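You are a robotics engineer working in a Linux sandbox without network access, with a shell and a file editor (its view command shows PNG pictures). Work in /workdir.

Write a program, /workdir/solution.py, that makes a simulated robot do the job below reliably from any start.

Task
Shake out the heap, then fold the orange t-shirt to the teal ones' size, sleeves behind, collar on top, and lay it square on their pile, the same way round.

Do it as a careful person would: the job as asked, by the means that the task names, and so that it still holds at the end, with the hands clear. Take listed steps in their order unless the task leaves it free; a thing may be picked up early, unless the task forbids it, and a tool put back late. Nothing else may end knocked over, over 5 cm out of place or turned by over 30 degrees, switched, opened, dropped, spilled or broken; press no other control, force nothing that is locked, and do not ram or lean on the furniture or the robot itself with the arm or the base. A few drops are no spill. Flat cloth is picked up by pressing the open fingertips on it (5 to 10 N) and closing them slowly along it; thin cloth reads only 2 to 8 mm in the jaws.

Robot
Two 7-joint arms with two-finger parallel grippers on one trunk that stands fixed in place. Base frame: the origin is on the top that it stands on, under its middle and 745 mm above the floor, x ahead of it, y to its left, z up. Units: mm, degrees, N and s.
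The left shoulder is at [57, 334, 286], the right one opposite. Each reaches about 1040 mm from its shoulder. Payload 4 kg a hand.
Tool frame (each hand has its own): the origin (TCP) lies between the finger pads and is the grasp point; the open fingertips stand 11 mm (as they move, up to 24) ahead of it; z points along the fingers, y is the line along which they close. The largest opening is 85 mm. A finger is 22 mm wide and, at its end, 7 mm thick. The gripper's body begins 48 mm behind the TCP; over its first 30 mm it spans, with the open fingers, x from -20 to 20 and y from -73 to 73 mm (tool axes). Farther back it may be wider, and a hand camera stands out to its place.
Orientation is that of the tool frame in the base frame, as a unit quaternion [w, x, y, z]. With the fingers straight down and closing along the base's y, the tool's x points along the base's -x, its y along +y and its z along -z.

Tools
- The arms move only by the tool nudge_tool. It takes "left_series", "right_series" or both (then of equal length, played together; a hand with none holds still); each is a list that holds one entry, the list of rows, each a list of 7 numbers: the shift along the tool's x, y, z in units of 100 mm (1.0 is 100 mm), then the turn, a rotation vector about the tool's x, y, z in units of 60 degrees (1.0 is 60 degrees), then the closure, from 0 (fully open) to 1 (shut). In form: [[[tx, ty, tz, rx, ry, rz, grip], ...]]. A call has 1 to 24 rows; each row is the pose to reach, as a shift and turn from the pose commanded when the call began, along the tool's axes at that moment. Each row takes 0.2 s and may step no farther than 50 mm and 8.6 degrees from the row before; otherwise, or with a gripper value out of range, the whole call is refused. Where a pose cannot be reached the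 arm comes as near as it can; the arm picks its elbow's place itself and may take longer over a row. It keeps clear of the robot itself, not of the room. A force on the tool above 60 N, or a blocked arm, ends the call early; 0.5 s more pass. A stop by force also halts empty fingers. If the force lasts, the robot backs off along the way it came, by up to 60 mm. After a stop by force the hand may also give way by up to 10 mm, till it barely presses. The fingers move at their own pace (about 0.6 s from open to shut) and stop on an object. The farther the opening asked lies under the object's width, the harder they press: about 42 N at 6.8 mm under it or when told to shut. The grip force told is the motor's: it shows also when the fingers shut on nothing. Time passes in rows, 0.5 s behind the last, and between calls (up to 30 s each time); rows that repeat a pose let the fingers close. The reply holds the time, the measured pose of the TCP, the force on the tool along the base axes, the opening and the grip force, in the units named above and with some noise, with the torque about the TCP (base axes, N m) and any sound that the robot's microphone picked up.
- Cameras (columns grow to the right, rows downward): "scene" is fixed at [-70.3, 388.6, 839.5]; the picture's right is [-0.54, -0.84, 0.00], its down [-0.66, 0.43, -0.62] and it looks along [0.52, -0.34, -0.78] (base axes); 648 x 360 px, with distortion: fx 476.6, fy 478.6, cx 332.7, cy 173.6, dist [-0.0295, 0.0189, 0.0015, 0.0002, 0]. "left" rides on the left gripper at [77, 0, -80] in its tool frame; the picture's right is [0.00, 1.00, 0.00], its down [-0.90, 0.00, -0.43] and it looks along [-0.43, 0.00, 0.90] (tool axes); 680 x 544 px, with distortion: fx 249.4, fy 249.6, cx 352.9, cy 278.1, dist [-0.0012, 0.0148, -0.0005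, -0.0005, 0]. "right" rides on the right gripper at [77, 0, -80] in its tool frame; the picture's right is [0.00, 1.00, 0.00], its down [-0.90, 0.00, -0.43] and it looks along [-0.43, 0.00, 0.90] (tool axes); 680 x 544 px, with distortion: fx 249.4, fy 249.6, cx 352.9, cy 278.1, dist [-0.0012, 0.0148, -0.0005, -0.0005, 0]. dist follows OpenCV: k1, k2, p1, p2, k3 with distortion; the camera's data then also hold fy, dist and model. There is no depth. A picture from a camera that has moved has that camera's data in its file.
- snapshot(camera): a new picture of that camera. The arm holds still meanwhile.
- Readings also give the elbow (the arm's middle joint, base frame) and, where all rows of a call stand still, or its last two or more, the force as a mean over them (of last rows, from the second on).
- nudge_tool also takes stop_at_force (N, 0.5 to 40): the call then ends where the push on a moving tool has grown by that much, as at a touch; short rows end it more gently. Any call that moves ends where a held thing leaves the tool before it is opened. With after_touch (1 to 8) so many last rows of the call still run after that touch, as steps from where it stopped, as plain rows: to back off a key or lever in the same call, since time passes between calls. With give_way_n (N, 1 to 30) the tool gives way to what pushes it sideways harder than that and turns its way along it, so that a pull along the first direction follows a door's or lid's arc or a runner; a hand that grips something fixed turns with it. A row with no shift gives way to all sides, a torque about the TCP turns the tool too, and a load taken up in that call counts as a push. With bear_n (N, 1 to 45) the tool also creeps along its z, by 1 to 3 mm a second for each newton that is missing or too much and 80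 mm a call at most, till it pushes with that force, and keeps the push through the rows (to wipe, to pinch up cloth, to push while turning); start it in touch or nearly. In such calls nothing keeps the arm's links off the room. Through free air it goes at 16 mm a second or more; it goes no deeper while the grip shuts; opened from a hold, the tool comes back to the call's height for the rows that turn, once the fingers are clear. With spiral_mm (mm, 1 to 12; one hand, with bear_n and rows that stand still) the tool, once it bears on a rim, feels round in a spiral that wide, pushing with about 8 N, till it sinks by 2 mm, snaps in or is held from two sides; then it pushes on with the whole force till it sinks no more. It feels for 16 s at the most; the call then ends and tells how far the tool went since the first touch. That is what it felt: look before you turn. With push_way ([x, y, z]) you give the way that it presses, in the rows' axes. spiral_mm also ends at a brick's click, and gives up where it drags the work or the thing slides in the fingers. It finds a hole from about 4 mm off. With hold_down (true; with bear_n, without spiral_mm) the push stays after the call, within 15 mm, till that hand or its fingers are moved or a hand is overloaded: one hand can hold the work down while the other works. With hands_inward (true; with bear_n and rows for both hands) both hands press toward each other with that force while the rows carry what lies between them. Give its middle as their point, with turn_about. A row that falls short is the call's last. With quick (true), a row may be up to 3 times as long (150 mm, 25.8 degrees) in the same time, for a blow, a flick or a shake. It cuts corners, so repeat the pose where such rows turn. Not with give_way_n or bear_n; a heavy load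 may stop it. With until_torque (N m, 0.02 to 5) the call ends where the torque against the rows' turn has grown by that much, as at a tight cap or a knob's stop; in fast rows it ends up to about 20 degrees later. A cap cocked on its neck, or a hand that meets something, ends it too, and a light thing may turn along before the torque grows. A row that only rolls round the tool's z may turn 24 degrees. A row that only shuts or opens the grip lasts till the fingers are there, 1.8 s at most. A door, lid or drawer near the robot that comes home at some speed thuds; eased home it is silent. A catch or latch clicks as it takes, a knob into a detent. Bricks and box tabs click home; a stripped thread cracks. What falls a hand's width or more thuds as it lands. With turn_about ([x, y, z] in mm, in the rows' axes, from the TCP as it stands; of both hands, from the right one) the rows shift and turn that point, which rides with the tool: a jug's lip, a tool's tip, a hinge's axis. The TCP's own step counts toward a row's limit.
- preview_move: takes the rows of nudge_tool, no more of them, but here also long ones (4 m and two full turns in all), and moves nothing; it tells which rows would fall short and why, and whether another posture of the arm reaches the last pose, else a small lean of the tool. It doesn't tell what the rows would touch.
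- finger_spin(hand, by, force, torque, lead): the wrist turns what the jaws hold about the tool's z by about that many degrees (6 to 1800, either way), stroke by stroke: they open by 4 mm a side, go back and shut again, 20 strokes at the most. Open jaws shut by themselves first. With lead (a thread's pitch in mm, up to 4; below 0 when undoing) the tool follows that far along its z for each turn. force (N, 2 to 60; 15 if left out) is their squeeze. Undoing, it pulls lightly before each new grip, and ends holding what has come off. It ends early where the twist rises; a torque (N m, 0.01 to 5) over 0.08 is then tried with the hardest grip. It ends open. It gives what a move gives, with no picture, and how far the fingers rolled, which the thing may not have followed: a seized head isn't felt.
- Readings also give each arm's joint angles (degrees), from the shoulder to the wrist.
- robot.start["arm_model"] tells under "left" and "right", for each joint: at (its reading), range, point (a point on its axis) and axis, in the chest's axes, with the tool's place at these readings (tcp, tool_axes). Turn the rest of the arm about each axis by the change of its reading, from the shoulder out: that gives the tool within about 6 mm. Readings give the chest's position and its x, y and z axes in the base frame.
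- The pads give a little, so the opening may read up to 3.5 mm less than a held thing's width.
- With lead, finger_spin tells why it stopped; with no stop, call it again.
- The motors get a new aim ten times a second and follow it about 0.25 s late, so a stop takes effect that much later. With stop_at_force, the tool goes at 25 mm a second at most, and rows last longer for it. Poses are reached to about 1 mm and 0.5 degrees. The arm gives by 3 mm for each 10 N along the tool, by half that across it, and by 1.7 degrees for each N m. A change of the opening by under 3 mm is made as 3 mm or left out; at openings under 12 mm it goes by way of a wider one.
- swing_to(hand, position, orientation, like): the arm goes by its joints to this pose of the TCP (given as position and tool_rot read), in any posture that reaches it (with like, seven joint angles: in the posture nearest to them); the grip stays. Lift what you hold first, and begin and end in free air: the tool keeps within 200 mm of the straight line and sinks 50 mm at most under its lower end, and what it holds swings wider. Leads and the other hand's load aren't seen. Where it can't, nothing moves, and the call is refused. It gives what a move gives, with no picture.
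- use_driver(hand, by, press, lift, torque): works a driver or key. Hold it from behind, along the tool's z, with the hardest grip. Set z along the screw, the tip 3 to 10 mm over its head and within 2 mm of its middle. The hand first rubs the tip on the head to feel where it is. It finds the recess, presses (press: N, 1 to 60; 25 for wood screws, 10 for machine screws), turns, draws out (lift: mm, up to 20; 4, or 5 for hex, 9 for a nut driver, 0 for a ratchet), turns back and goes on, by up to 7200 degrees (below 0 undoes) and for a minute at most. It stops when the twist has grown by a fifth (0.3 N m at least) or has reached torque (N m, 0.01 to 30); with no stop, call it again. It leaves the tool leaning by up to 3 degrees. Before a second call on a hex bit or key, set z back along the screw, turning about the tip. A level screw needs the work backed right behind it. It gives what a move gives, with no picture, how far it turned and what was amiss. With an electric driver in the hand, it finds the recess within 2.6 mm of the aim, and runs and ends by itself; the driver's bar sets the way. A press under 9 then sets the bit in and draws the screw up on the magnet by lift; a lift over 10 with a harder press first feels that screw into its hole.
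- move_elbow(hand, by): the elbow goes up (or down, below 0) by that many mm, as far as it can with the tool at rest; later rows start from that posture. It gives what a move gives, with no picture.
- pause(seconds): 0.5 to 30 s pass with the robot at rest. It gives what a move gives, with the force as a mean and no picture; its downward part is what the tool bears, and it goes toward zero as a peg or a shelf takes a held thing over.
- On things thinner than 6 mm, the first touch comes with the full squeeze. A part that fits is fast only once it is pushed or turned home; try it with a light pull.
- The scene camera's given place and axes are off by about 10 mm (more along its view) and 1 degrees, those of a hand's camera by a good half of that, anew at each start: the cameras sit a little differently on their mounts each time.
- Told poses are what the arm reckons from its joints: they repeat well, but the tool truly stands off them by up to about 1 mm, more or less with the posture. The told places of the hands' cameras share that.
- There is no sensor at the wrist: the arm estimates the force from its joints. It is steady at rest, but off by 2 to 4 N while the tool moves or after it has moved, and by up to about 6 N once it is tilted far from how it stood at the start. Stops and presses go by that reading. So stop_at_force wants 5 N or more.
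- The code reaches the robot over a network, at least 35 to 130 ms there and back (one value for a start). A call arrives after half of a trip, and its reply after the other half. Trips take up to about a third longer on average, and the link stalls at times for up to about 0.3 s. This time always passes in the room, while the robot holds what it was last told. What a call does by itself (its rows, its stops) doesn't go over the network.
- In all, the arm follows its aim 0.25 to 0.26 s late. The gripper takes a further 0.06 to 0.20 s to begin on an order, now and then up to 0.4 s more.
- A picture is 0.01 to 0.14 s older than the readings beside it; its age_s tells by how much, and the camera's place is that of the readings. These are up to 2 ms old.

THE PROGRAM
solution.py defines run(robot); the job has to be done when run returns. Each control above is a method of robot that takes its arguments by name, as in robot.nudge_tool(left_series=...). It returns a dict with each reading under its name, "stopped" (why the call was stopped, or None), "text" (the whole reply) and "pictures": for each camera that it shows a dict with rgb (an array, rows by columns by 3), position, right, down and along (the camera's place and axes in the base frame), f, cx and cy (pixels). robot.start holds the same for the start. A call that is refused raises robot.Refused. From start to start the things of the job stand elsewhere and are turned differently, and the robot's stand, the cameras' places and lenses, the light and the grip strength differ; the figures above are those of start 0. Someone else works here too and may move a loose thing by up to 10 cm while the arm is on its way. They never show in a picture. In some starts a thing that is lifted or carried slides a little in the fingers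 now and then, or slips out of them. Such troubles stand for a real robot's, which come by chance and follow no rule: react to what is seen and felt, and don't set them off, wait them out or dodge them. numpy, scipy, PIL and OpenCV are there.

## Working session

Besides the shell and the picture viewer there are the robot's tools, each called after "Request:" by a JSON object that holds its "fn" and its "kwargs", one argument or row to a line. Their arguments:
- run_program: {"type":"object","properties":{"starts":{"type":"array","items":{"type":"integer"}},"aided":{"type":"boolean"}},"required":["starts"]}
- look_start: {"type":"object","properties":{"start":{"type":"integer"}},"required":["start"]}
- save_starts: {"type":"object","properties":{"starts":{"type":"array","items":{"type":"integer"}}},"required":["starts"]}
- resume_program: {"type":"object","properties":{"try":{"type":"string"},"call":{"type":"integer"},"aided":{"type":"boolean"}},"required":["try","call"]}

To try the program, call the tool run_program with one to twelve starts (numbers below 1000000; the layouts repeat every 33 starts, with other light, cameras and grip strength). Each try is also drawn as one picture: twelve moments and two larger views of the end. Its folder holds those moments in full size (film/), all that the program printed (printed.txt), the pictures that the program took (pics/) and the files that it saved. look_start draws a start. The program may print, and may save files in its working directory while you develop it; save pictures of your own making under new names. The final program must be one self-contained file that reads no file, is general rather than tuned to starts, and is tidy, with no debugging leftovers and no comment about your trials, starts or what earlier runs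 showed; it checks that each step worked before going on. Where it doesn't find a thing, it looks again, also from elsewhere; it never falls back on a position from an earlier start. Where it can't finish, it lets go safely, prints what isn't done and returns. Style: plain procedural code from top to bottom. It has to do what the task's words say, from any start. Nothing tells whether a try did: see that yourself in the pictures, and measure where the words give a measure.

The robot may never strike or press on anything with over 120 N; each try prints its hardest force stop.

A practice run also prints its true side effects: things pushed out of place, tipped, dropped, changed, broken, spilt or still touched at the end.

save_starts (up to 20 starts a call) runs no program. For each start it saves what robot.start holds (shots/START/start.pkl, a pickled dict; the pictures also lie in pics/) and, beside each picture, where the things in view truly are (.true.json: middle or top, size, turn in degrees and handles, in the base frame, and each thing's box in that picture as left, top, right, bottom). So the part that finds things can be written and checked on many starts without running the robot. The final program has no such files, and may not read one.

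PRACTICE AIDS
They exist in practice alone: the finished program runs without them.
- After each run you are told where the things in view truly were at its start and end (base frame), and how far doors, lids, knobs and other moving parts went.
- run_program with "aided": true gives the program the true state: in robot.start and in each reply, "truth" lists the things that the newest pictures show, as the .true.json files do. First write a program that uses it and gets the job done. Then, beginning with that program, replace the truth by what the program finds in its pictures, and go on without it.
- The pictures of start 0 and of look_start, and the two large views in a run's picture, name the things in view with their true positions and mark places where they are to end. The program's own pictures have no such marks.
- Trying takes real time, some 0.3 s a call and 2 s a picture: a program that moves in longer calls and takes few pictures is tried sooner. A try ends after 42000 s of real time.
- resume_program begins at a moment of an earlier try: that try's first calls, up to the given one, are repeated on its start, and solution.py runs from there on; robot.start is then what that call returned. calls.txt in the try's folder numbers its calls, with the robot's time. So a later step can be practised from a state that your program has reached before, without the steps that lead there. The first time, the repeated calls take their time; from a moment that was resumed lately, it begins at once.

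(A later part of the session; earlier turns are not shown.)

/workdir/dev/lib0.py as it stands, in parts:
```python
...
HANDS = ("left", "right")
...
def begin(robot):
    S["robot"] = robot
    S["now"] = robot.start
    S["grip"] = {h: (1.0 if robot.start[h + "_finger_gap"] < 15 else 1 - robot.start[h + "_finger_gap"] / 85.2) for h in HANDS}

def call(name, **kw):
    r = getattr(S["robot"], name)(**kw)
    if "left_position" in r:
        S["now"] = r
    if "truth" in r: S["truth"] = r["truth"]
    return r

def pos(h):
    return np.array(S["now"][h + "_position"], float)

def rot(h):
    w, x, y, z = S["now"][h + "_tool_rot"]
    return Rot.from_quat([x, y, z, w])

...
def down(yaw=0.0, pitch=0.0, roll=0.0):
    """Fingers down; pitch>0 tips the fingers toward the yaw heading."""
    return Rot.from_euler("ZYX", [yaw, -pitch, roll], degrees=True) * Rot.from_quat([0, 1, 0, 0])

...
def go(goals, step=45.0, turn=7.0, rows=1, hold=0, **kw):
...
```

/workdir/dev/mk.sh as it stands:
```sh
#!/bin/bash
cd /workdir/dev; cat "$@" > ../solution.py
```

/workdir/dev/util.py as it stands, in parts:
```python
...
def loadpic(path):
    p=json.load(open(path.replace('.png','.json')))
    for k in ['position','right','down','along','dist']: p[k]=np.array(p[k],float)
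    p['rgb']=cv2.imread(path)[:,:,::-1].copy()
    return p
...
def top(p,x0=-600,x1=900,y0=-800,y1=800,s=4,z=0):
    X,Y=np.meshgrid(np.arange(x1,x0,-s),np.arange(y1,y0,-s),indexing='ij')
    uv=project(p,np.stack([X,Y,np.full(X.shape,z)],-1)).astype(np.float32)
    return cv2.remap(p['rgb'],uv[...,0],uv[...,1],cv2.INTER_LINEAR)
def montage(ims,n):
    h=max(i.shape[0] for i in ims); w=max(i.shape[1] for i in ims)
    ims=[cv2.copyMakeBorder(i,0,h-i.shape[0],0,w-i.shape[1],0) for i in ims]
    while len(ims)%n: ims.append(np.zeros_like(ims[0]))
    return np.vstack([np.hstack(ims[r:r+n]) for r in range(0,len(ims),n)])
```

```bash
cd /workdir
python3 -c "
import sys,glob; sys.path.insert(0,'dev')
from util import *
f=sorted(glob.glob('runs/006_start21/pics/*.png'))[3:]+sorted(glob.glob('runs/006_start8/pics/*.png'))[3:]
print(f)
f=[f[i] for i in [0,1,2,4,5,6,12,14,16]]
cv2.imwrite('pics/v.png',cv2.resize(montage([cv2.imread(x) for x in f],3),None,fx=.8,fy=.8,interpolation=cv2.INTER_AREA))"
```

```text
['runs/006_start21/pics/002_left.png', 'runs/006_start21/pics/003_right.png', 'runs/006_start21/pics/010_scene.png', 'runs/006_start21/pics/011_left.png', 'runs/006_start21/pics/013_scene.png', 'runs/006_start21/pics/014_left.png', 'runs/006_start21/pics/016_scene.png', 'runs/006_start21/pics/018_left.png', 'runs/006_start21/pics/019_right.png', 'runs/006_start21/pics/020_scene.png', 'runs/006_start8/pics/002_left.png', 'runs/006_start8/pics/003_right.png', 'runs/006_start8/pics/010_scene.png', 'runs/006_start8/pics/011_left.png', 'runs/006_start8/pics/013_scene.png', 'runs/006_start8/pics/014_left.png', 'runs/006_start8/pics/016_scene.png', 'runs/006_start8/pics/018_left.png', 'runs/006_start8/pics/019_right.png', 'runs/006_start8/pics/020_scene.png']
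```

View /workdir/pics/v.png

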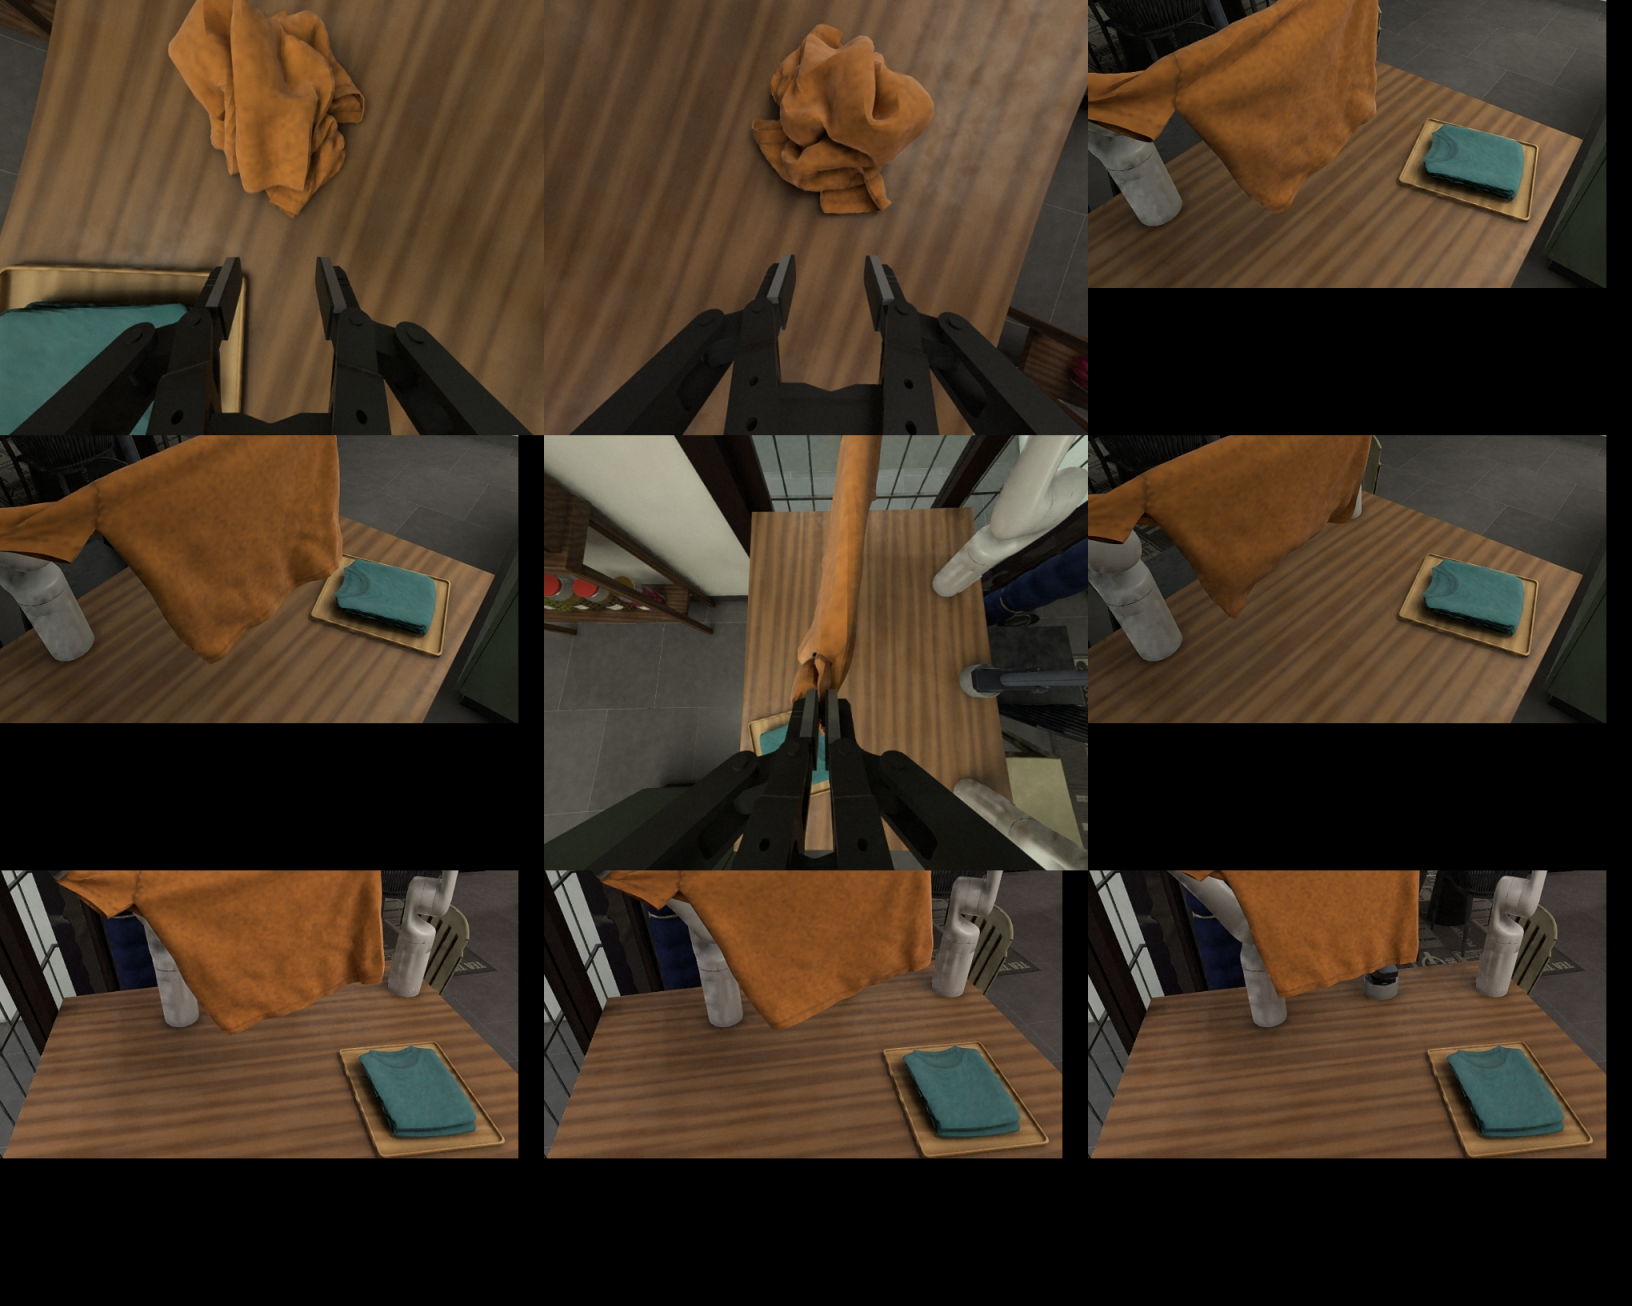

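```bash
cd /workdir
cat > dev/e3.py <<'EOF'
def extra(r):
    return [l for l in r["text"].split("\n") if not l.startswith(("time","left_","right_","chest","left joints","right joints"))]
def run(robot):
    begin(robot)
    def st(tag,r):
        print(tag,r["time"],extra(r))
        for h in HANDS: print("    ",h[0],r[h+"_position"],r[h+"_joint angles"],r[h+"_elbow"])
    def pv(h,p,r):
        p0,r0=pos(h),rot(h)
        row=[*(r0.inv().apply(np.array(p)-p0)/100),*((r0.inv()*r).as_rotvec(degrees=True)/60),0]
        x=robot.preview_move(**{h+"_series":[[[float(v) for v in row]]]})
        print("PV",h,p,{k:v for k,v in x.items() if k not in("truth",)})
    st("start",robot.start)
    pv("right",[300,-100,200],down(0))
    pv("right",[90,0,30],down(0))
    pv("right",[200,-330,30],down(0))
    pv("right",[400,-420,500],down(-90,-35))
    st("a",go({"left":([350,50,300],down(0)),"right":([350,-250,300],down(0))}))
    st("b",go({"left":([350,50,300],down(90)),"right":([350,-250,300],down(-90))}))
    st("c",go({"left":([350,50,300],down(90,-25)),"right":([350,-250,300],down(-90,-25))}))
    st("d",go({"left":([400,0,520],down(90,-35)),"right":([400,-400,520],down(-90,-35))}))
    st("e",go({"left":([400,0,520],down(90,-35)),"right":([400,-470,520],down(-90,-35))}))
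    st("f",go({"left":([400,0,400],down(90,0)),"right":([400,-400,400],down(-90,0))}))
    st("elbow",call("move_elbow",hand="right",by=100))
    st("g",go({"left":([300,0,300],down(0,0)),"right":([300,-200,300],down(0,0))},quick=True,step=140,turn=24))
    st("h",go({"left":([300,-30,300],down(0,0)),"right":([300,-170,300],down(0,0))},step=10))
    st("i",go({"left":([300,100,300],down(0,0)),"right":([300,-200,300],down(0,0))}))
    st("j",go({"left":([60,0,200],down(0,0)),}))
    st("swing",call("swing_to",hand="left",position=[400,200,300],orientation=[0,0,1,0],like=[20,20,0,90,0,70,180]))
    st("k",go({"left":([400,200,290],down(0,0)),},rows=10))
    st("k",go({"left":([400,200,300],down(0,0)),},rows=10))
EOF
dev/mk.sh lib0.py e3.py
```

```text
(no output)
```

Request:
{"fn": "run_program", "kwargs": {
  "starts": [8],
  "aided": true
}}

```text
start 8: the program ran to its end; ended at 31 s after 18 calls; force stops 0; side effects: none; picture: runs/007_start8/film.png
truly, at the start (base frame, mm): orange t-shirt middle [430.0, -153.0, 31.0], its own corners (two of the hem, then the upper outer ends) [[456.0, -132.0, 8.0], [430.0, -133.0, 1.0], [347.0, -90.0, 1.0], [488.0, -239.0, 2.0]], the middle of its top edge [394.0, -183.0, 2.0], 21% lying open; folded teal t-shirt middle [437.0, 144.0, 36.0], turned 86.0 degrees; balcony door left sash middle [312.0, -741.0, 362.0], slid to 0.0 (shut 0.0, open 600.0); folded teal t-shirt middle [439.0, 156.0, 15.0], turned 84.0 degrees; linen tray middle [439.0, 149.0, 6.0], turned 85.0 degrees
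truly, at the end (base frame, mm): orange t-shirt middle [430.0, -153.0, 31.0], its own corners (two of the hem, then the upper outer ends) [[456.0, -132.0, 8.0], [430.0, -133.0, 1.0], [347.0, -90.0, 1.0], [488.0, -239.0, 2.0]], the middle of its top edge [394.0, -183.0, 2.0], 21% lying open; folded teal t-shirt middle [437.0, 144.0, 36.0], turned 86.0 degrees; folded teal t-shirt middle [439.0, 156.0, 15.0], turned 84.0 degrees; linen tray middle [439.0, 149.0, 6.0], turned 85.0 degrees
truly, parts that move: balcony door left sash slides from 0 (shut) to 600 (open) mm: 0 at the start, 0 to 0 on the way, 0 at the end
.2] [126.0, 310.0, 700.8]
     r [399.1, -399.5, 520.0] [101.7, -37.0, 83.2, 60.3, 3.6, 113.2, 75.3] [121.0, -571.1, 626.2]
e 9.6 ['right hand out of reach, approached as far as the arm can: row 2 (row 2: joint 6 at its end (1 is at the shoulder); short by 24.0 mm and 1.0 degrees)']
     l [400.5, 0.2, 519.3] [21.2, 9.0, -3.3, 68.2, -31.2, 86.9, 62.6] [123.0, 311.2, 702.1]
     r [399.1, -445.5, 519.5] [101.4, -33.1, 99.8, 55.1, -3.1, 117.5, 88.8] [117.0, -548.0, 642.0]
f 11.5 []
     l [399.3, 0.2, 401.1] [43.7, 22.3, -0.7, 61.2, 0.5, 96.3, 45.8] [179.0, 222.9, 675.0]
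     r [399.7, -401.0, 399.9] [99.9, -12.9, 97.8, 86.2, 13.0, 92.3, 88.4] [88.1, -413.9, 697.0]
elbow 12.8 ['right hand out of reach, approached as far as the arm can: row 1']
     l [399.5, 0.3, 401.0] [43.7, 22.3, -0.7, 61.2, 0.4, 96.2, 45.9] [179.0, 223.9, 674.9]
     r [400.0, -400.5, 399.8] [107.9, -7.1, 114.3, 86.2, 6.7, 91.0, 96.5] [88.1, -370.0, 704.0]
g 15.7 []
     l [300.0, 0.8, 300.0] [14.3, 24.2, -58.1, 89.3, 20.7, 78.6, 105.7] [224.9, 296.9, 672.1]
     r [300.7, -200.5, 299.4] [141.6, 10.6, 127.3, 113.0, -8.7, 73.3, 168.5] [5.1, -267.0, 698.1]
h 17.1 []
     l [300.8, -26.9, 298.9] [18.9, 26.8, -56.8, 85.9, 22.5, 79.2, 103.0] [237.0, 278.0, 664.0]
     r [300.2, -173.3, 299.3] [140.8, 8.0, 119.6, 111.1, -7.6, 73.2, 161.2] [20.1, -278.1, 701.9]
i 18.4 []
     l [299.2, 97.1, 301.0] [-9.7, 11.7, -63.5, 101.6, 11.0, 73.3, 123.6] [137.0, 352.1, 699.0]
     r [299.8, -197.0, 301.1] [140.2, 10.4, 125.1, 112.3, -8.6, 74.2, 167.8] [7.0, -266.1, 699.0]
j 20.5 ["left hand out of reach, approached as far as the arm can: row 7 (row 7: the arm would meet the robot's body; short by 5.0 mm and 0.0 degrees)"]
     l [64.0, 2.2, 202.4] [42.1, 20.2, -59.9, 114.7, 20.8, 57.0, 67.8] [169.1, 242.0, 682.9]
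     r [299.9, -197.1, 301.1] [140.2, 10.4, 125.0, 112.3, -8.6, 74.2, 167.8] [8.0, -265.9, 698.9]
swing 25.9 []
     l [399.7, 200.3, 300.5] [25.0, 8.5, 5.1, 98.5, -0.9, 73.1, 160.3] [119.1, 308.0, 702.0]
     r [299.9, -197.1, 301.1] [140.2, 10.4, 125.1, 112.3, -8.6, 74.2, 167.8] [8.0, -265.9, 698.9]
k 28.5 []
     l [400.5, 200.0, 289.2] [24.9, 9.2, 5.0, 99.9, -0.9, 71.1, 160.4] [124.0, 306.0, 701.2]
     r [299.9, -197.1, 301.1] [140.2, 10.4, 125.0, 112.3, -8.6, 74.2, 167.8] [8.0, -265.9, 698.9]
k 31.0 []
     l [400.2, 199.6, 299.8] [24.9, 8.6, 4.9, 98.4, -0.8, 73.0, 160.2] [120.0, 308.0, 702.1]
     r [300.0, -197.1, 301.1] [140.2, 10.4, 125.0, 112.3, -8.6, 74.2, 167.8] [8.0, -265.9, 698.9]
```

```bash
cd /workdir; head -19 runs/007_start8/printed.txt | cut -c1-900; ls runs/007_start8/pics
```

```text
start 0.0 []
     l [454.8, 67.5, 371.8] [24.9, 23.2, -14.3, 66.1, 5.5, 91.3, 142.0] [211.0, 266.1, 673.0]
     r [375.4, -392.0, 329.9] [104.4, -41.7, 67.0, 101.9, 38.1, 95.8, 140.6] [137.9, -595.1, 604.0]
PV right [300, -100, 200] {'stopped': None, 'text': 'every row is in reach', 'every row is in reach': '', 'pictures': {}}
PV right [90, 0, 30] {'stopped': None, 'text': "right hand would fall short: row 1 (row 1: the arm would meet the robot's body; short by 27.0 mm and 0.0 degrees; no clear posture reaches the last pose from here; it does with the tool turned by [-11.0, 11.0, 0.0] degrees about the base axes)", 'right hand would fall short': "row 1 (row 1: the arm would meet the robot's body; short by 27.0 mm and 0.0 degrees; no clear posture reaches the last pose from here; it does with the tool turned by [-11.0, 11.0, 0.0] degrees about the base axes)", 'pictures': {}}
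PV right [200, -330, 30] {'stopped': None, 'text': 'right hand would fall short: row 1 (row 1: joint 4 at its end (1 is at the shoulder); short by 117.0 mm and 0.0 degrees; no clear posture reaches the last pose from here; it does with the tool turned by [-21.0, 21.0, 0.0] degrees about the base axes)', 'right hand would fall short': 'row 1 (row 1: joint 4 at its end (1 is at the shoulder); short by 117.0 mm and 0.0 degrees; no clear posture reaches the last pose from here; it does with the tool turned by [-21.0, 21.0, 0.0] degrees about the base axes)', 'pictures': {}}
PV right [400, -420, 500] {'stopped': None, 'text': 'every row is in reach', 'every row is in reach': '', 'pictures': {}}
a 1.8 []
     l [349.3, 50.5, 300.0] [30.0, 14.7, -18.0, 91.5, 4.7, 74.4, 131.2] [153.7, 281.9, 693.2]
     r [350.0, -250.1, 300.3] [120.3, -31.3, 72.3, 109.2, 30.0, 82.4, 124.9] [176.1, -509.1, 649.0]
b 5.0 []
     l [350.1, 49.8, 299.8] [39.7, 14.3, -5.3, 91.5, 1.3, 74.6, 44.8] [143.0, 268.0, 694.0]
     r [349.9, -250.1, 299.5] [97.9, -6.5, 77.7, 109.3, 6.7, 72.3, 67.4] [76.0, -370.0, 705.0]
c 6.3 []
     l [350.8, 50.0, 300.0] [23.6, 5.3, -3.8, 107.9, -25.8, 57.5, 75.2] [97.1, 319.9, 704.8]
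     r [350.3, -249.9, 300.3] [93.3, -28.4, 76.6, 114.2, 3.6, 65.3, 72.3] [82.0, -524.1, 659.1]
d 8.3 []
     l [400.8, 0.6, 520.7] [21.2, 9.4, -3.2, 67.2, -31.2, 87.9, 62.2] [126.0, 310.0, 700.8]
     r [399.1, -399.5, 520.0] [101.7, -37.0, 83.2, 60.3, 3.6, 113.2, 75.3] [121.0, -571.1, 626.2]
000_left.json
000_left.png
000_right.json
000_right.png
000_scene.json
000_scene.png
```

```bash
cd /workdir
cat > dev/lib1.py <<'EOF'
import time
import cv2
import numpy as np
from scipy.spatial.transform import Rotation as Rot

HANDS = ("left", "right")
SIDE = {"left": 1, "right": -1}
SHOULDER = {"left": np.array([60.0, 330.0, 286.0]), "right": np.array([60.0, -330.0, 286.0])}
TIP = 24.4
S = {}
T0 = time.time()

def unit(a):
    return np.array([np.cos(np.radians(a)), np.sin(np.radians(a))])

def heading(v):
    return np.degrees(np.arctan2(v[1], v[0]))

def wrap(a):
    return (a + 180) % 360 - 180

def orient(q):
    """q = x, y, z of the shut fingertips, yaw, lean x, lean y, opening."""
    return Rot.from_rotvec([-q[5], q[4], 0], degrees=True) * Rot.from_euler("z", q[3], degrees=True) * Rot.from_quat([0, 1, 0, 0])

def tcp(q):
    return q[:3] - orient(q).apply([0, 0, TIP])

def wrist(q):
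    return q[:3] - orient(q).apply([0, 0, TIP + 309.5])

def measured(h):
    n = S["now"]
    w, x, y, z = n[h + "_tool_rot"]
    r = Rot.from_quat([x, y, z, w])
    up = -r.apply([0, 0, 1])
    lean = unit(heading(up)) * np.degrees(np.arccos(np.clip(up[2], -1, 1)))
    flat = Rot.from_rotvec([-lean[1], lean[0], 0], degrees=True).inv() * r
    q = np.array([*(np.array(n[h + "_position"]) - up * TIP), heading(flat.apply([-1, 0, 0])), *lean, n[h + "_finger_gap"]])
    guess = heading(wrist(q) - SHOULDER[h]) + 180 - SIDE[h] * n[h + "_joint angles"][6]
    q[3] = guess + wrap(q[3] - guess)
    return q

def begin(robot):
    S["robot"] = robot
    S["now"] = robot.start
    S["truth"] = robot.start.get("truth")
    S["aim"] = {h: measured(h) for h in HANDS}
    for h in HANDS:
        if S["aim"][h][6] < 20: S["aim"][h][6] = 0

def call(name, **kw):
    r = getattr(S["robot"], name)(**kw)
    if "left_position" in r:
        S["now"] = r
    if "truth" in r: S["truth"] = r["truth"]
    return r

def pose(h, p, yaw, lean=(0, 0), opening=0.0):
    q = np.array([*p, yaw, *lean, opening], float)
    az = heading(wrist(q) - SHOULDER[h])
    q[3] = az + (yaw - az) % 360
    return q

def alter(q, p=None, by=None, opening=None, yaw=None, lean=None):
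    q = q.copy()
    if p is not None: q[:3] = p
    if by is not None: q[:3] += by
    if opening is not None: q[6] = opening
    if yaw is not None: q[3] += wrap(yaw - q[3])
    if lean is not None: q[4:6] = lean
    return q

def track(keys, step=48.0, **kw):
    """keys: list of {hand: pose, 'rows': least rows}."""
    hands = [h for h in HANDS if any(h in k for k in keys)]
    quick = step > 49
    cur = {h: S["aim"][h] for h in hands}
    path = []
    for k in keys:
        nxt = {h: k.get(h, cur[h]) for h in hands}
        n = k.get("rows", 1)
        for h in hands:
            d = nxt[h] - cur[h]
            n = max(n, np.linalg.norm(tcp(nxt[h]) - tcp(cur[h])) / k.get("step", step), (abs(d[3]) + np.linalg.norm(d[4:6])) / (20 if quick else 8.3))
        n = int(np.ceil(n - 1e-6))
        path += [{h: cur[h] + (nxt[h] - cur[h]) * (i + 1) / n for h in hands} for i in range(n)]
        cur = nxt
    for a in range(0, len(path), 24):
        args = {}
        for h in hands:
            p0, r0 = tcp(S["aim"][h]), orient(S["aim"][h]).inv()
            args[h + "_series"] = [[[float(v) for v in (*(r0.apply(tcp(w[h]) - p0) / 100), *((r0 * orient(w[h])).as_rotvec(degrees=True) / 60), np.clip(1 - w[h][6] / 85, 0, 1))] for w in path[a:a + 24]]]
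        r = call("nudge_tool", **args, **kw, **({"quick": True} if quick else {}))
        S["aim"].update(path[a:a + 24][-1])
        ex = [l for l in r["text"].split("\n") if not l.startswith(("time", "left_", "right_", "chest", "left joints", "right joints"))]
        if ex: print("   !!", ex)
        if r["stopped"] or "out of reach" in r["text"]:
            for h in hands:
                S["aim"][h] = alter(measured(h), opening=S["aim"][h][6])
            return False
    return True

def swing(h, q):
    az = heading(wrist(q) - SHOULDER[h])
    x, y, z, w = orient(q).as_quat()
    call("swing_to", hand=h, position=tcp(q).tolist(), orientation=[w, x, y, z], like=[-SIDE[h] * az, 10, 0, 95, 0, 75, SIDE[h] * (180 + az - q[3])])
    S["aim"][h] = alter(q, opening=S["aim"][h][6])

def snap(c):
    return call("snapshot", camera=c)["pictures"][c]

def shirt():
    return [t for t in S["truth"] if t["name"].startswith("orange")][0]

def rep(tag=""):
    n = S["now"]
    print(tag, "t=%.1f real %.0f" % (n["time"], time.time() - T0), *[f'| {h[0]} {np.round(measured(h)[:4]).astype(int).tolist()} err {np.linalg.norm(measured(h)[:3]-S["aim"][h][:3]):.0f} g {n[h+"_finger_gap"]} F {np.round(n[h+"_wrist_force"]).astype(int).tolist()} ey {n[h+"_elbow"][1]:.0f}' for h in HANDS])
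    try:
        s = shirt()
        print("      ", np.array(s["own_corners"]).astype(int).tolist(), "neck", np.array(s["neck"]).astype(int).tolist(), s["lies_open"], s["top_z"])
    except Exception:
        pass

def pinch(Q, rows=4):
    """Q: poses at the table with their opening."""
    keys = [{h: alter(q, by=orient(q).apply([0, 0, -14])) for h, q in Q.items()}, dict(Q), {h: alter(q, by=[0, 0, -0.3]) for h, q in Q.items()}]
    keys += [{h: alter(q, by=orient(q).apply([0.6 if k % 2 else -0.6, 0, 0]), opening=q[6] * max(0, 1 - (k + 1) / rows)) for h, q in Q.items()} for k in range(rows + 1)]
    return track(keys)
EOF
cat > dev/e4.py <<'EOF'
def run(robot):
    begin(robot)
    s=shirt(); c=np.array(s["centre"])
    var={456:0,430:1,397:2,393:3}[min([456,430,397,393],key=lambda v:abs(v-c[0]))]
    yc=[-200,-240,-140,-200][var]
    ends=dict(zip(HANDS,np.array(s["own_corners"][2:])[:,:2]))
    a=heading(ends["left"]-ends["right"]); d=unit(a); fwd=unit(a-90)
    Q={h:pose(h,[*(ends[h]-SIDE[h]*d*8+fwd*10),2],a+(0 if h=="left" else 180),SIDE[h]*d*15,45) for h in HANDS}
    swing("left",alter(Q["left"],p=[400,200,280],lean=(0,0))); swing("right",alter(Q["right"],p=[420,-200,280],lean=(0,0)))
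    track([{h:alter(q,by=orient(q).apply([0,0,-130])) for h,q in Q.items()}]); rep("above")
    pinch(Q); rep("closed")
    def both(x,z,w,**k): return {h:alter(Q[h],p=[x,yc+SIDE[h]*w/2,z],yaw=SIDE[h]*90,lean=(0,0),opening=k.pop("o"+h,0)) for h in HANDS}|k
    def look():
        track([{"left":pose("left",[380,yc+20,360],90,(0,25),45),"right":pose("right",[400,-450,300],-90,(0,0),45)}],step=100)
        snap("left"); snap("scene"); rep("look")
    w=470
    track([{h:alter(Q[h],by=[*(SIDE[h]*d*40),120],opening=0) for h in HANDS},both(420,400,w)]); rep("lifted")
    snap("scene"); snap("left")
    if var in(0,1): keys=[both(420+dx,400,w) for dx in [70,70,-70,-70,70,70,0]]
    else: keys=[both(420,400+dz,w) for dz in [50,50,-70,-70,50,50,-70,-70,0]]
    track(keys,step=149); rep("shaken")
    snap("scene"); snap("left")
    if var in (0,2): track([both(300,320,w),both(300,230,w),both(560,15,w)]); xe=560
    else: track([both(560,320,w),both(560,230,w),both(300,15,w)]); xe=300
    rep("laid")
    track([both(xe,17,w+4,oleft=40,oright=40,rows=2),both(xe,40,w+50,oleft=40,oright=40),both(xe,140,w+50,oleft=40,oright=40)])
    look()
    s=shirt(); hem=np.array(s["own_corners"][:2])[:,:2]; hem=hem[np.argsort(-hem[:,1])]
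    ends=dict(zip(HANDS,hem)); a=heading(hem[0]-hem[1]); d=unit(a); fwd=unit(a-90)*(1 if var in (0,2) else -1)
    Q={h:pose(h,[*(ends[h]-SIDE[h]*d*15+fwd*15),-1],a+(0 if h=="left" else 180),(0,0),45) for h in HANDS}
    track([{h:alter(q,by=[0,0,100]) for h,q in Q.items()}],step=100); rep("above")
    pinch(Q); rep("closed")
    w=np.linalg.norm(hem[0]-hem[1])-30
    track([{h:alter(Q[h],by=[0,0,45],opening=0) for h in HANDS},both(430,440,w)]); rep("lifted")
    snap("scene"); snap("left")
    if var in (1,2): track([both(280,440,w),both(280,330,w),both(590,15,w)]); xe=590
    else: track([both(600,440,w),both(600,330,w),both(270,15,w)]); xe=270
    rep("laid")
    track([both(xe,17,w+4,oleft=40,oright=40,rows=2),both(xe,40,w+50,oleft=40,oright=40),both(xe,140,w+50,oleft=40,oright=40)])
    look()
EOF
dev/mk.sh lib1.py e4.py
```

```text
(no output)
```

Request:
{"fn": "run_program", "kwargs": {
  "starts": [21,8,29,28],
  "aided": true
}}

```text
start 21: the program ran to its end; ended at 46 s after 25 calls; force stops 0; side effects: none; picture: runs/008_start21/film.png
truly, at the start (base frame, mm): orange t-shirt middle [456.0, -146.0, 31.0], its own corners (two of the hem, then the upper outer ends) [[489.0, -139.0, 8.0], [465.0, -129.0, 1.0], [410.0, -53.0, 1.0], [470.0, -249.0, 2.0]], the middle of its top edge [411.0, -157.0, 2.0], 21% lying open; folded teal t-shirt middle [546.0, 201.0, 36.0], turned 105.0 degrees; folded teal t-shirt middle [544.0, 203.0, 15.0], turned 103.0 degrees; linen tray middle [546.0, 206.0, 6.0], turned 104.0 degrees; balcony door left sash middle [361.0, -691.0, 362.0], slid to 0.0 (shut 0.0, open 600.0)
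truly, at the end (base frame, mm): orange t-shirt middle [422.0, -197.0, 18.0], its own corners (two of the hem, then the upper outer ends) [[452.0, -307.0, 47.0], [433.0, -56.0, 40.0], [422.0, -4.0, 1.0], [418.0, -353.0, 1.0]], the middle of its top edge [463.0, -212.0, 1.0], 29% lying open; balcony door left sash middle [361.0, -691.0, 362.0], slid to 0.0 (shut 0.0, open 600.0)
truly, parts that move: balcony door left sash slides from 0 (shut) to 600 (open) mm: 0 at the start, 0 to 0 on the way, 0 at the end
[[443, -263, 149], [445, 4, 190], [428, 47, 389], [418, -438, 399]] neck [392, -194, 294] 0.19 421.0
shaken t=21.6 real 407 | l [419, 33, 400, 90] err 2 g 4.0 F [0, -5, -1] ey 245 | r [419, -432, 401, 270] err 4 g 4.0 F [2, 4, -1] ey -344
       [[355, -264, 161], [384, 5, 197], [428, 47, 389], [418, -438, 399]] neck [398, -195, 292] 0.22 421.0
laid t=25.1 real 729 | l [560, 31, 16, 90] err 4 g 4.0 F [0, -4, -2] ey 183 | r [560, -431, 17, 270] err 4 g 4.0 F [0, 5, 0] ey -372
       [[321, -282, 2], [364, 22, 5], [564, 41, 4], [559, -438, 15]] neck [451, -193, 8] 0.56 38.0
look t=29.1 real 904 | l [380, -180, 360, 90] err 0 g 43.6 F [-2, -1, 0] ey 220 | r [402, -450, 300, 270] err 2 g 44.0 F [1, -2, -1] ey -347
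       [[314, -295, 2], [394, 9, 4], [581, -7, 1], [549, -455, 1]] neck [445, -225, 6] 0.62 30.0
above t=31.5 real 914 | l [404, -9, 99, 75] err 0 g 43.6 F [1, 1, -1] ey 190 | r [332, -285, 99, 255] err 0 g 44.0 F [1, -1, 0] ey -317
       [[314, -295, 2], [394, 9, 4], [581, -7, 1], [549, -455, 1]] neck [445, -225, 6] 0.62 30.0
closed t=35.0 real 1123 | l [405, -10, 2, 75] err 3 g 4.4 F [0, -1, 5] ey 149 | r [335, -284, 2, 255] err 4 g 4.4 F [2, 1, 7] ey -300
       [[330, -297, 6], [408, 4, 7], [564, 1, 1], [542, -454, 1]] neck [434, -221, 7] 0.59 31.0
   !! ['left hand out of reach, approached as far as the arm can: row 10 (row 10: joint 6 at its end (1 is at the shoulder); short by 7.0 mm and 0.0 degrees)']
lifted t=38.1 real 1260 | l [429, -57, 434, 90] err 0 g 4.0 F [0, 0, -2] ey 149 | r [430, -342, 440, 270] err 0 g 4.4 F [0, -1, -2] ey -336
       [[429, -355, 444], [428, -42, 439], [422, -2, 103], [399, -343, 104]] neck [437, -220, 42] 0.13 458.0
   !! ['left hand out of reach, approached as far as the arm can: row 1 (row 1: joint 6 at its end (1 is at the shoulder); short by 22.0 mm and 2.0 degrees)']
laid t=40.2 real 1339 | l [450, -55, 435, 90] err 0 g 4.0 F [-1, 0, -2] ey 141 | r [473, -342, 440, 270] err 0 g 4.4 F [0, -1, -1] ey -323
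       [[472, -355, 444], [449, -41, 440], [432, -3, 104], [455, -343, 103]] neck [482, -216, 42] 0.15 458.0
   !! ['right hand out of reach, approached as far as the arm can: row 10 (row 10: joint 4 at its end (1 is at the shoulder); short by 31.0 mm and 0.0 degrees)']
look t=46.2 real 1429 | l [380, -180, 360, 90] err 0 g 43.6 F [-1, 0, -1] ey 200 | r [400, -450, 300, 270] err 0 g 46.0 F [1, 2, -1] ey -356
       [[452, -307, 47], [433, -56, 40], [422, -4, 1], [418, -353, 1]] neck [463, -212, 1] 0.29 58.0

start 8: the program ran to its end; ended at 55 s after 25 calls; force stops 0; side effects: none; picture: runs/008_start8/film.png
truly, at the start (base frame, mm): orange t-shirt middle [430.0, -153.0, 31.0], its own corners (two of the hem, then the upper outer ends) [[456.0, -132.0, 8.0], [430.0, -133.0, 1.0], [347.0, -90.0, 1.0], [488.0, -239.0, 2.0]], the middle of its top edge [394.0, -183.0, 2.0], 21% lying open; folded teal t-shirt middle [437.0, 144.0, 36.0], turned 86.0 degrees; balcony door left sash middle [312.0, -741.0, 362.0], slid to 0.0 (shut 0.0, open 600.0); folded teal t-shirt middle [439.0, 156.0, 15.0], turned 84.0 degrees; linen tray middle [439.0, 149.0, 6.0], turned 85.0 degrees
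truly, at the end (base frame, mm): orange t-shirt middle [401.0, -235.0, 5.0], its own corners (two of the hem, then the upper outer ends) [[617.0, -392.0, 2.0], [620.0, -81.0, 9.0], [315.0, -41.0, 1.0], [323.0, -384.0, 1.0]], the middle of its top edge [227.0, -242.0, 2.0], 89% lying open; balcony door left sash middle [312.0, -741.0, 362.0], slid to 0.0 (shut 0.0, open 600.0)
truly, parts that move: balcony door left sash slides from 0 (shut) to 600 (open) mm: 0 at the start, 0 to 0 on the way, 0 at the end
.4 F [0, -1, 5] ey 105 | r [490, -226, 4, 313] err 2 g 4.0 F [0, 3, 4] ey -320
       [[457, -132, 8], [430, -133, 1], [359, -85, 0], [494, -232, 1]] neck [394, -183, 2] 0.2 99.0
lifted t=20.6 real 287 | l [419, -7, 401, 90] err 2 g 4.4 F [0, -7, 0] ey 226 | r [419, -472, 402, 270] err 3 g 4.0 F [-1, 8, -1] ey -351
       [[438, -302, 156], [460, -40, 195], [429, 5, 388], [417, -478, 400]] neck [397, -235, 291] 0.19 421.0
shaken t=24.0 real 461 | l [420, -7, 401, 90] err 2 g 4.4 F [-1, -7, 0] ey 226 | r [419, -472, 401, 270] err 3 g 4.0 F [-1, 7, 0] ey -349
       [[376, -304, 162], [398, -38, 199], [430, 6, 388], [417, -478, 400]] neck [394, -235, 292] 0.19 421.0
laid t=27.5 real 883 | l [302, -9, 17, 90] err 4 g 4.4 F [0, -6, -1] ey 149 | r [300, -473, 16, 270] err 2 g 4.0 F [0, 5, 0] ey -427
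       [[551, -324, 2], [515, -33, 2], [310, 6, 6], [298, -479, 15]] neck [385, -237, 5] 0.58 37.0
look t=31.4 real 1035 | l [380, -220, 360, 90] err 1 g 44.4 F [-1, 0, -1] ey 195 | r [400, -450, 300, 270] err 0 g 44.0 F [-1, 0, 0] ey -346
       [[551, -329, 2], [511, -25, 2], [328, 9, 1], [278, -438, 6]] neck [394, -234, 3] 0.61 29.0
above t=33.8 real 1046 | l [498, -43, 101, 97] err 2 g 44.4 F [-2, -1, 0] ey 164 | r [533, -316, 99, 278] err 1 g 44.0 F [-1, 1, 0] ey -320
       [[551, -329, 2], [511, -25, 2], [328, 9, 1], [278, -438, 6]] neck [394, -234, 3] 0.61 29.0
closed t=41.7 real 1346 | l [498, -43, 3, 97] err 4 g 6.0 F [0, -2, 3] ey 142 | r [534, -317, 1, 278] err 2 g 4.8 F [-2, 0, 5] ey -324
       [[537, -326, 2], [498, -30, 9], [328, 9, 1], [275, -440, 4]] neck [401, -233, 3] 0.6 28.0
   !! ['left hand out of reach, approached as far as the arm can: row 10 (row 10: joint 6 at its end (1 is at the shoulder); short by 35.0 mm and 1.0 degrees)']
lifted t=45.6 real 1460 | l [435, -96, 405, 91] err 0 g 3.2 F [0, 1, -2] ey 118 | r [431, -378, 440, 270] err 0 g 3.2 F [0, 1, 0] ey -339
       [[431, -388, 441], [436, -84, 412], [444, -67, 77], [464, -424, 112]] neck [446, -291, 34] 0.12 461.0
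laid t=50.5 real 1642 | l [591, -103, 17, 90] err 3 g 3.2 F [0, -1, 0] ey 93 | r [589, -378, 15, 270] err 1 g 3.2 F [-1, 0, 0] ey -349
       [[589, -388, 16], [592, -91, 23], [315, -41, 1], [323, -384, 1]] neck [227, -242, 2] 0.85 36.0
look t=54.9 real 1699 | l [380, -220, 361, 90] err 1 g 43.2 F [1, -1, -1] ey 184 | r [399, -450, 299, 270] err 1 g 46.0 F [0, 0, -2] ey -348
       [[617, -392, 2], [620, -81, 9], [315, -41, 1], [323, -384, 1]] neck [227, -242, 2] 0.89 31.0

start 29: the program ran to its end; ended at 61 s after 25 calls; force stops 0; side effects: none; picture: runs/008_start29/film.png
truly, at the start (base frame, mm): orange t-shirt middle [397.0, -99.0, 31.0], its own corners (two of the hem, then the upper outer ends) [[430.0, -89.0, 8.0], [404.0, -81.0, 1.0], [343.0, -11.0, 1.0], [420.0, -200.0, 2.0]], the middle of its top edge [353.0, -115.0, 2.0], 22% lying open; folded teal t-shirt middle [406.0, 273.0, 36.0], turned 101.0 degrees; balcony door left sash middle [262.0, -641.0, 362.0], slid to 0.0 (shut 0.0, open 600.0); folded teal t-shirt middle [404.0, 275.0, 15.0], turned 99.0 degrees; linen tray middle [406.0, 278.0, 6.0], turned 100.0 degrees
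truly, at the end (base frame, mm): orange t-shirt middle [401.0, -140.0, 6.0], its own corners (two of the hem, then the upper outer ends) [[601.0, -283.0, 29.0], [601.0, 2.0, 25.0], [283.0, 78.0, 1.0], [264.0, -284.0, 21.0]], the middle of its top edge [246.0, -150.0, 2.0], 84% lying open; balcony door left sash middle [262.0, -641.0, 362.0], slid to 0.0 (shut 0.0, open 600.0)
truly, parts that move: balcony door left sash slides from 0 (shut) to 600 (open) mm: 0 at the start, 0 to 0 on the way, 0 at the end
, 1, 0] ey -329
       [[430, -89, 8], [404, -81, 1], [343, -11, 1], [420, -200, 2]] neck [353, -115, 2] 0.22 100.0
closed t=28.4 real 360 | l [355, -16, 5, 112] err 4 g 4.4 F [-2, -1, 6] ey 173 | r [428, -189, 4, 292] err 3 g 3.1 F [1, 1, 4] ey -316
       [[431, -90, 8], [405, -81, 1], [356, -8, 0], [428, -196, 2]] neck [353, -114, 2] 0.2 99.0
lifted t=30.9 real 505 | l [420, 92, 400, 90] err 3 g 4.4 F [0, -6, -1] ey 282 | r [419, -372, 400, 270] err 3 g 3.1 F [2, 6, -1] ey -337
       [[440, -201, 147], [458, 63, 193], [430, 106, 390], [417, -379, 399]] neck [391, -136, 297] 0.19 420.0
shaken t=34.3 real 885 | l [420, 92, 400, 90] err 3 g 4.4 F [-1, -5, -2] ey 280 | r [420, -372, 400, 270] err 3 g 3.1 F [0, 7, -1] ey -338
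       [[433, -202, 147], [455, 60, 191], [430, 106, 390], [418, -379, 399]] neck [397, -136, 295] 0.17 420.0
laid t=37.8 real 1179 | l [559, 91, 17, 90] err 5 g 4.4 F [-1, -5, 0] ey 220 | r [560, -372, 16, 270] err 3 g 3.1 F [0, 7, 0] ey -345
       [[320, -212, 3], [368, 70, 3], [564, 101, 5], [557, -378, 15]] neck [454, -134, 7] 0.55 37.0
look t=41.7 real 1276 | l [381, -119, 359, 90] err 2 g 43.3 F [-1, 0, -1] ey 267 | r [401, -450, 300, 270] err 1 g 43.7 F [0, 0, 0] ey -347
       [[314, -217, 2], [389, 73, 3], [577, 63, 1], [551, -387, 2]] neck [448, -155, 6] 0.6 33.0
above t=44.2 real 1285 | l [399, 54, 99, 75] err 1 g 43.3 F [1, 1, -2] ey 229 | r [333, -206, 99, 256] err 1 g 43.7 F [1, 1, 0] ey -292
       [[314, -217, 2], [389, 73, 3], [577, 63, 1], [551, -387, 2]] neck [448, -155, 6] 0.6 33.0
closed t=47.9 real 1400 | l [401, 54, 2, 75] err 4 g 4.4 F [1, 0, 5] ey 189 | r [335, -206, 2, 255] err 4 g 2.7 F [2, 1, 7] ey -249
       [[329, -221, 10], [404, 70, 9], [562, 69, 1], [544, -383, 1]] neck [435, -152, 6] 0.57 33.0
lifted t=50.6 real 1466 | l [430, -6, 441, 90] err 1 g 3.1 F [0, 0, -1] ey 201 | r [431, -275, 440, 270] err 1 g 2.3 F [1, 1, 0] ey -328
       [[429, -290, 447], [429, 10, 448], [386, 36, 110], [421, -311, 104]] neck [445, -150, 44] 0.16 460.0
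laid t=55.5 real 1638 | l [590, -5, 15, 90] err 0 g 3.1 F [0, 1, -1] ey 163 | r [590, -275, 15, 270] err 0 g 2.3 F [2, 2, -2] ey -308
       [[589, -289, 23], [589, 11, 23], [283, 78, 1], [264, -284, 21]] neck [246, -150, 2] 0.81 35.0
look t=60.6 real 1698 | l [380, -120, 359, 90] err 1 g 46.0 F [0, 0, -2] ey 268 | r [400, -451, 300, 270] err 1 g 43.7 F [0, 2, -1] ey -352
       [[601, -283, 29], [601, 2, 25], [283, 78, 1], [264, -284, 21]] neck [246, -150, 2] 0.84 31.0

start 28: the program ran to its end; ended at 53 s after 25 calls; force stops 0; side effects: none; picture: runs/008_start28/film.png
truly, at the start (base frame, mm): orange t-shirt middle [393.0, -122.0, 31.0], its own corners (two of the hem, then the upper outer ends) [[426.0, -116.0, 8.0], [402.0, -105.0, 1.0], [350.0, -27.0, 1.0], [402.0, -225.0, 2.0]], the middle of its top edge [346.0, -131.0, 2.0], 21% lying open; balcony door left sash middle [262.0, -691.0, 362.0], slid to 0.0 (shut 0.0, open 600.0); folded teal t-shirt middle [377.0, 199.0, 36.0], turned 109.0 degrees; folded teal t-shirt middle [375.0, 204.0, 15.0], turned 106.0 degrees; linen tray middle [377.0, 204.0, 6.0], turned 107.0 degrees
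truly, at the end (base frame, mm): orange t-shirt middle [454.0, -357.0, 26.0], its own corners (two of the hem, then the upper outer ends) [[323.0, -270.0, 18.0], [464.0, -362.0, 22.0], [375.0, -230.0, 6.0], [499.0, -444.0, 3.0]], the middle of its top edge [450.0, -307.0, 6.0], 23% lying open; balcony door left sash middle [262.0, -691.0, 362.0], slid to 0.0 (shut 0.0, open 600.0)
truly, parts that move: balcony door left sash slides from 0 (shut) to 600 (open) mm: 0 at the start, 0 to 0 on the way, 0 at the end
[449, -24, 147], [427, 47, 387], [419, -437, 398]] neck [405, -198, 291] 0.16 420.0
shaken t=28.4 real 418 | l [420, 33, 400, 90] err 2 g 5.2 F [-1, -4, -1] ey 247 | r [419, -433, 400, 270] err 2 g 4.0 F [1, 4, 0] ey -347
       [[425, -303, 128], [436, -20, 147], [428, 46, 388], [418, -437, 398]] neck [401, -198, 292] 0.15 420.0
laid t=31.9 real 730 | l [301, 33, 16, 90] err 3 g 5.2 F [-2, -3, 1] ey 159 | r [299, -433, 16, 270] err 2 g 4.0 F [1, 5, 1] ey -408
       [[565, -298, 12], [547, -11, 2], [314, 46, 11], [298, -437, 14]] neck [385, -199, 2] 0.64 37.0
look t=35.3 real 836 | l [380, -180, 360, 90] err 0 g 43.2 F [-1, 1, 1] ey 216 | r [400, -450, 301, 270] err 1 g 43.9 F [0, 1, 1] ey -349
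       [[584, -304, 12], [510, -19, 2], [292, -13, 2], [289, -456, 2]] neck [390, -236, 2] 0.66 26.0
above t=37.6 real 847 | l [500, -38, 100, 105] err 1 g 46.4 F [0, 0, -1] ey 146 | r [566, -295, 100, 285] err 2 g 43.9 F [0, 0, 0] ey -322
       [[584, -304, 12], [510, -19, 2], [292, -13, 2], [289, -456, 2]] neck [390, -236, 2] 0.66 26.0
closed t=40.5 real 1080 | l [500, -39, 2, 104] err 4 g 3.2 F [-1, -1, 5] ey 124 | r [566, -294, 2, 285] err 3 g 4.8 F [0, 0, 6] ey -323
       [[576, -314, 10], [497, -22, 4], [299, -8, 1], [303, -458, 1]] neck [394, -235, 2] 0.65 26.0
   !! ['left hand out of reach, approached as far as the arm can: row 10 (row 10: joint 6 at its end (1 is at the shoulder); short by 9.0 mm and 1.0 degrees)']
lifted t=44.1 real 1231 | l [433, -67, 430, 91] err 0 g 3.2 F [-1, 1, 1] ey 140 | r [430, -332, 440, 270] err 0 g 4.4 F [1, 0, 0] ey -336
       [[435, -354, 448], [434, -50, 431], [461, -18, 100], [464, -368, 108]] neck [444, -229, 39] 0.13 463.0
   !! ['left hand out of reach, approached as far as the arm can: row 1 (row 1: joint 6 at its end (1 is at the shoulder); short by 22.0 mm and 2.0 degrees)']
laid t=46.4 real 1326 | l [454, -66, 433, 91] err 0 g 3.2 F [-1, 1, 0] ey 148 | r [473, -332, 440, 270] err 0 g 4.4 F [0, 0, 0] ey -348
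       [[478, -354, 448], [455, -49, 434], [475, -14, 103], [519, -364, 109]] neck [487, -223, 40] 0.13 463.0
   !! ['right hand out of reach, approached as far as the arm can: row 10 (row 10: joint 4 at its end (1 is at the shoulder); short by 29.0 mm and 0.0 degrees)']
look t=52.9 real 1430 | l [379, -180, 360, 90] err 1 g 46.0 F [1, 1, 1] ey 229 | r [401, -451, 299, 270] err 1 g 43.2 F [1, -1, 1] ey -374
       [[323, -270, 18], [464, -362, 22], [375, -230, 6], [499, -444, 3]] neck [450, -307, 6] 0.23 85.0
```

```bash
cd /workdir
python3 -c "
import sys,glob; sys.path.insert(0,'dev')
from util import *
ims=[]
for s,k in [(21,2),(8,2),(29,2),(28,2),(8,4),(29,4)]:
    f=sorted(glob.glob(f'runs/008_start{s}/pics/*left.png'))[1:]
    p=loadpic(f[k]); y=p['position'][1]
    ims.append(top(p,170,670,y-300,y+300,1,5)[:,:,::-1])
cv2.imwrite('pics/v.png',montage(ims,3))"
```

```text
(no output)
```

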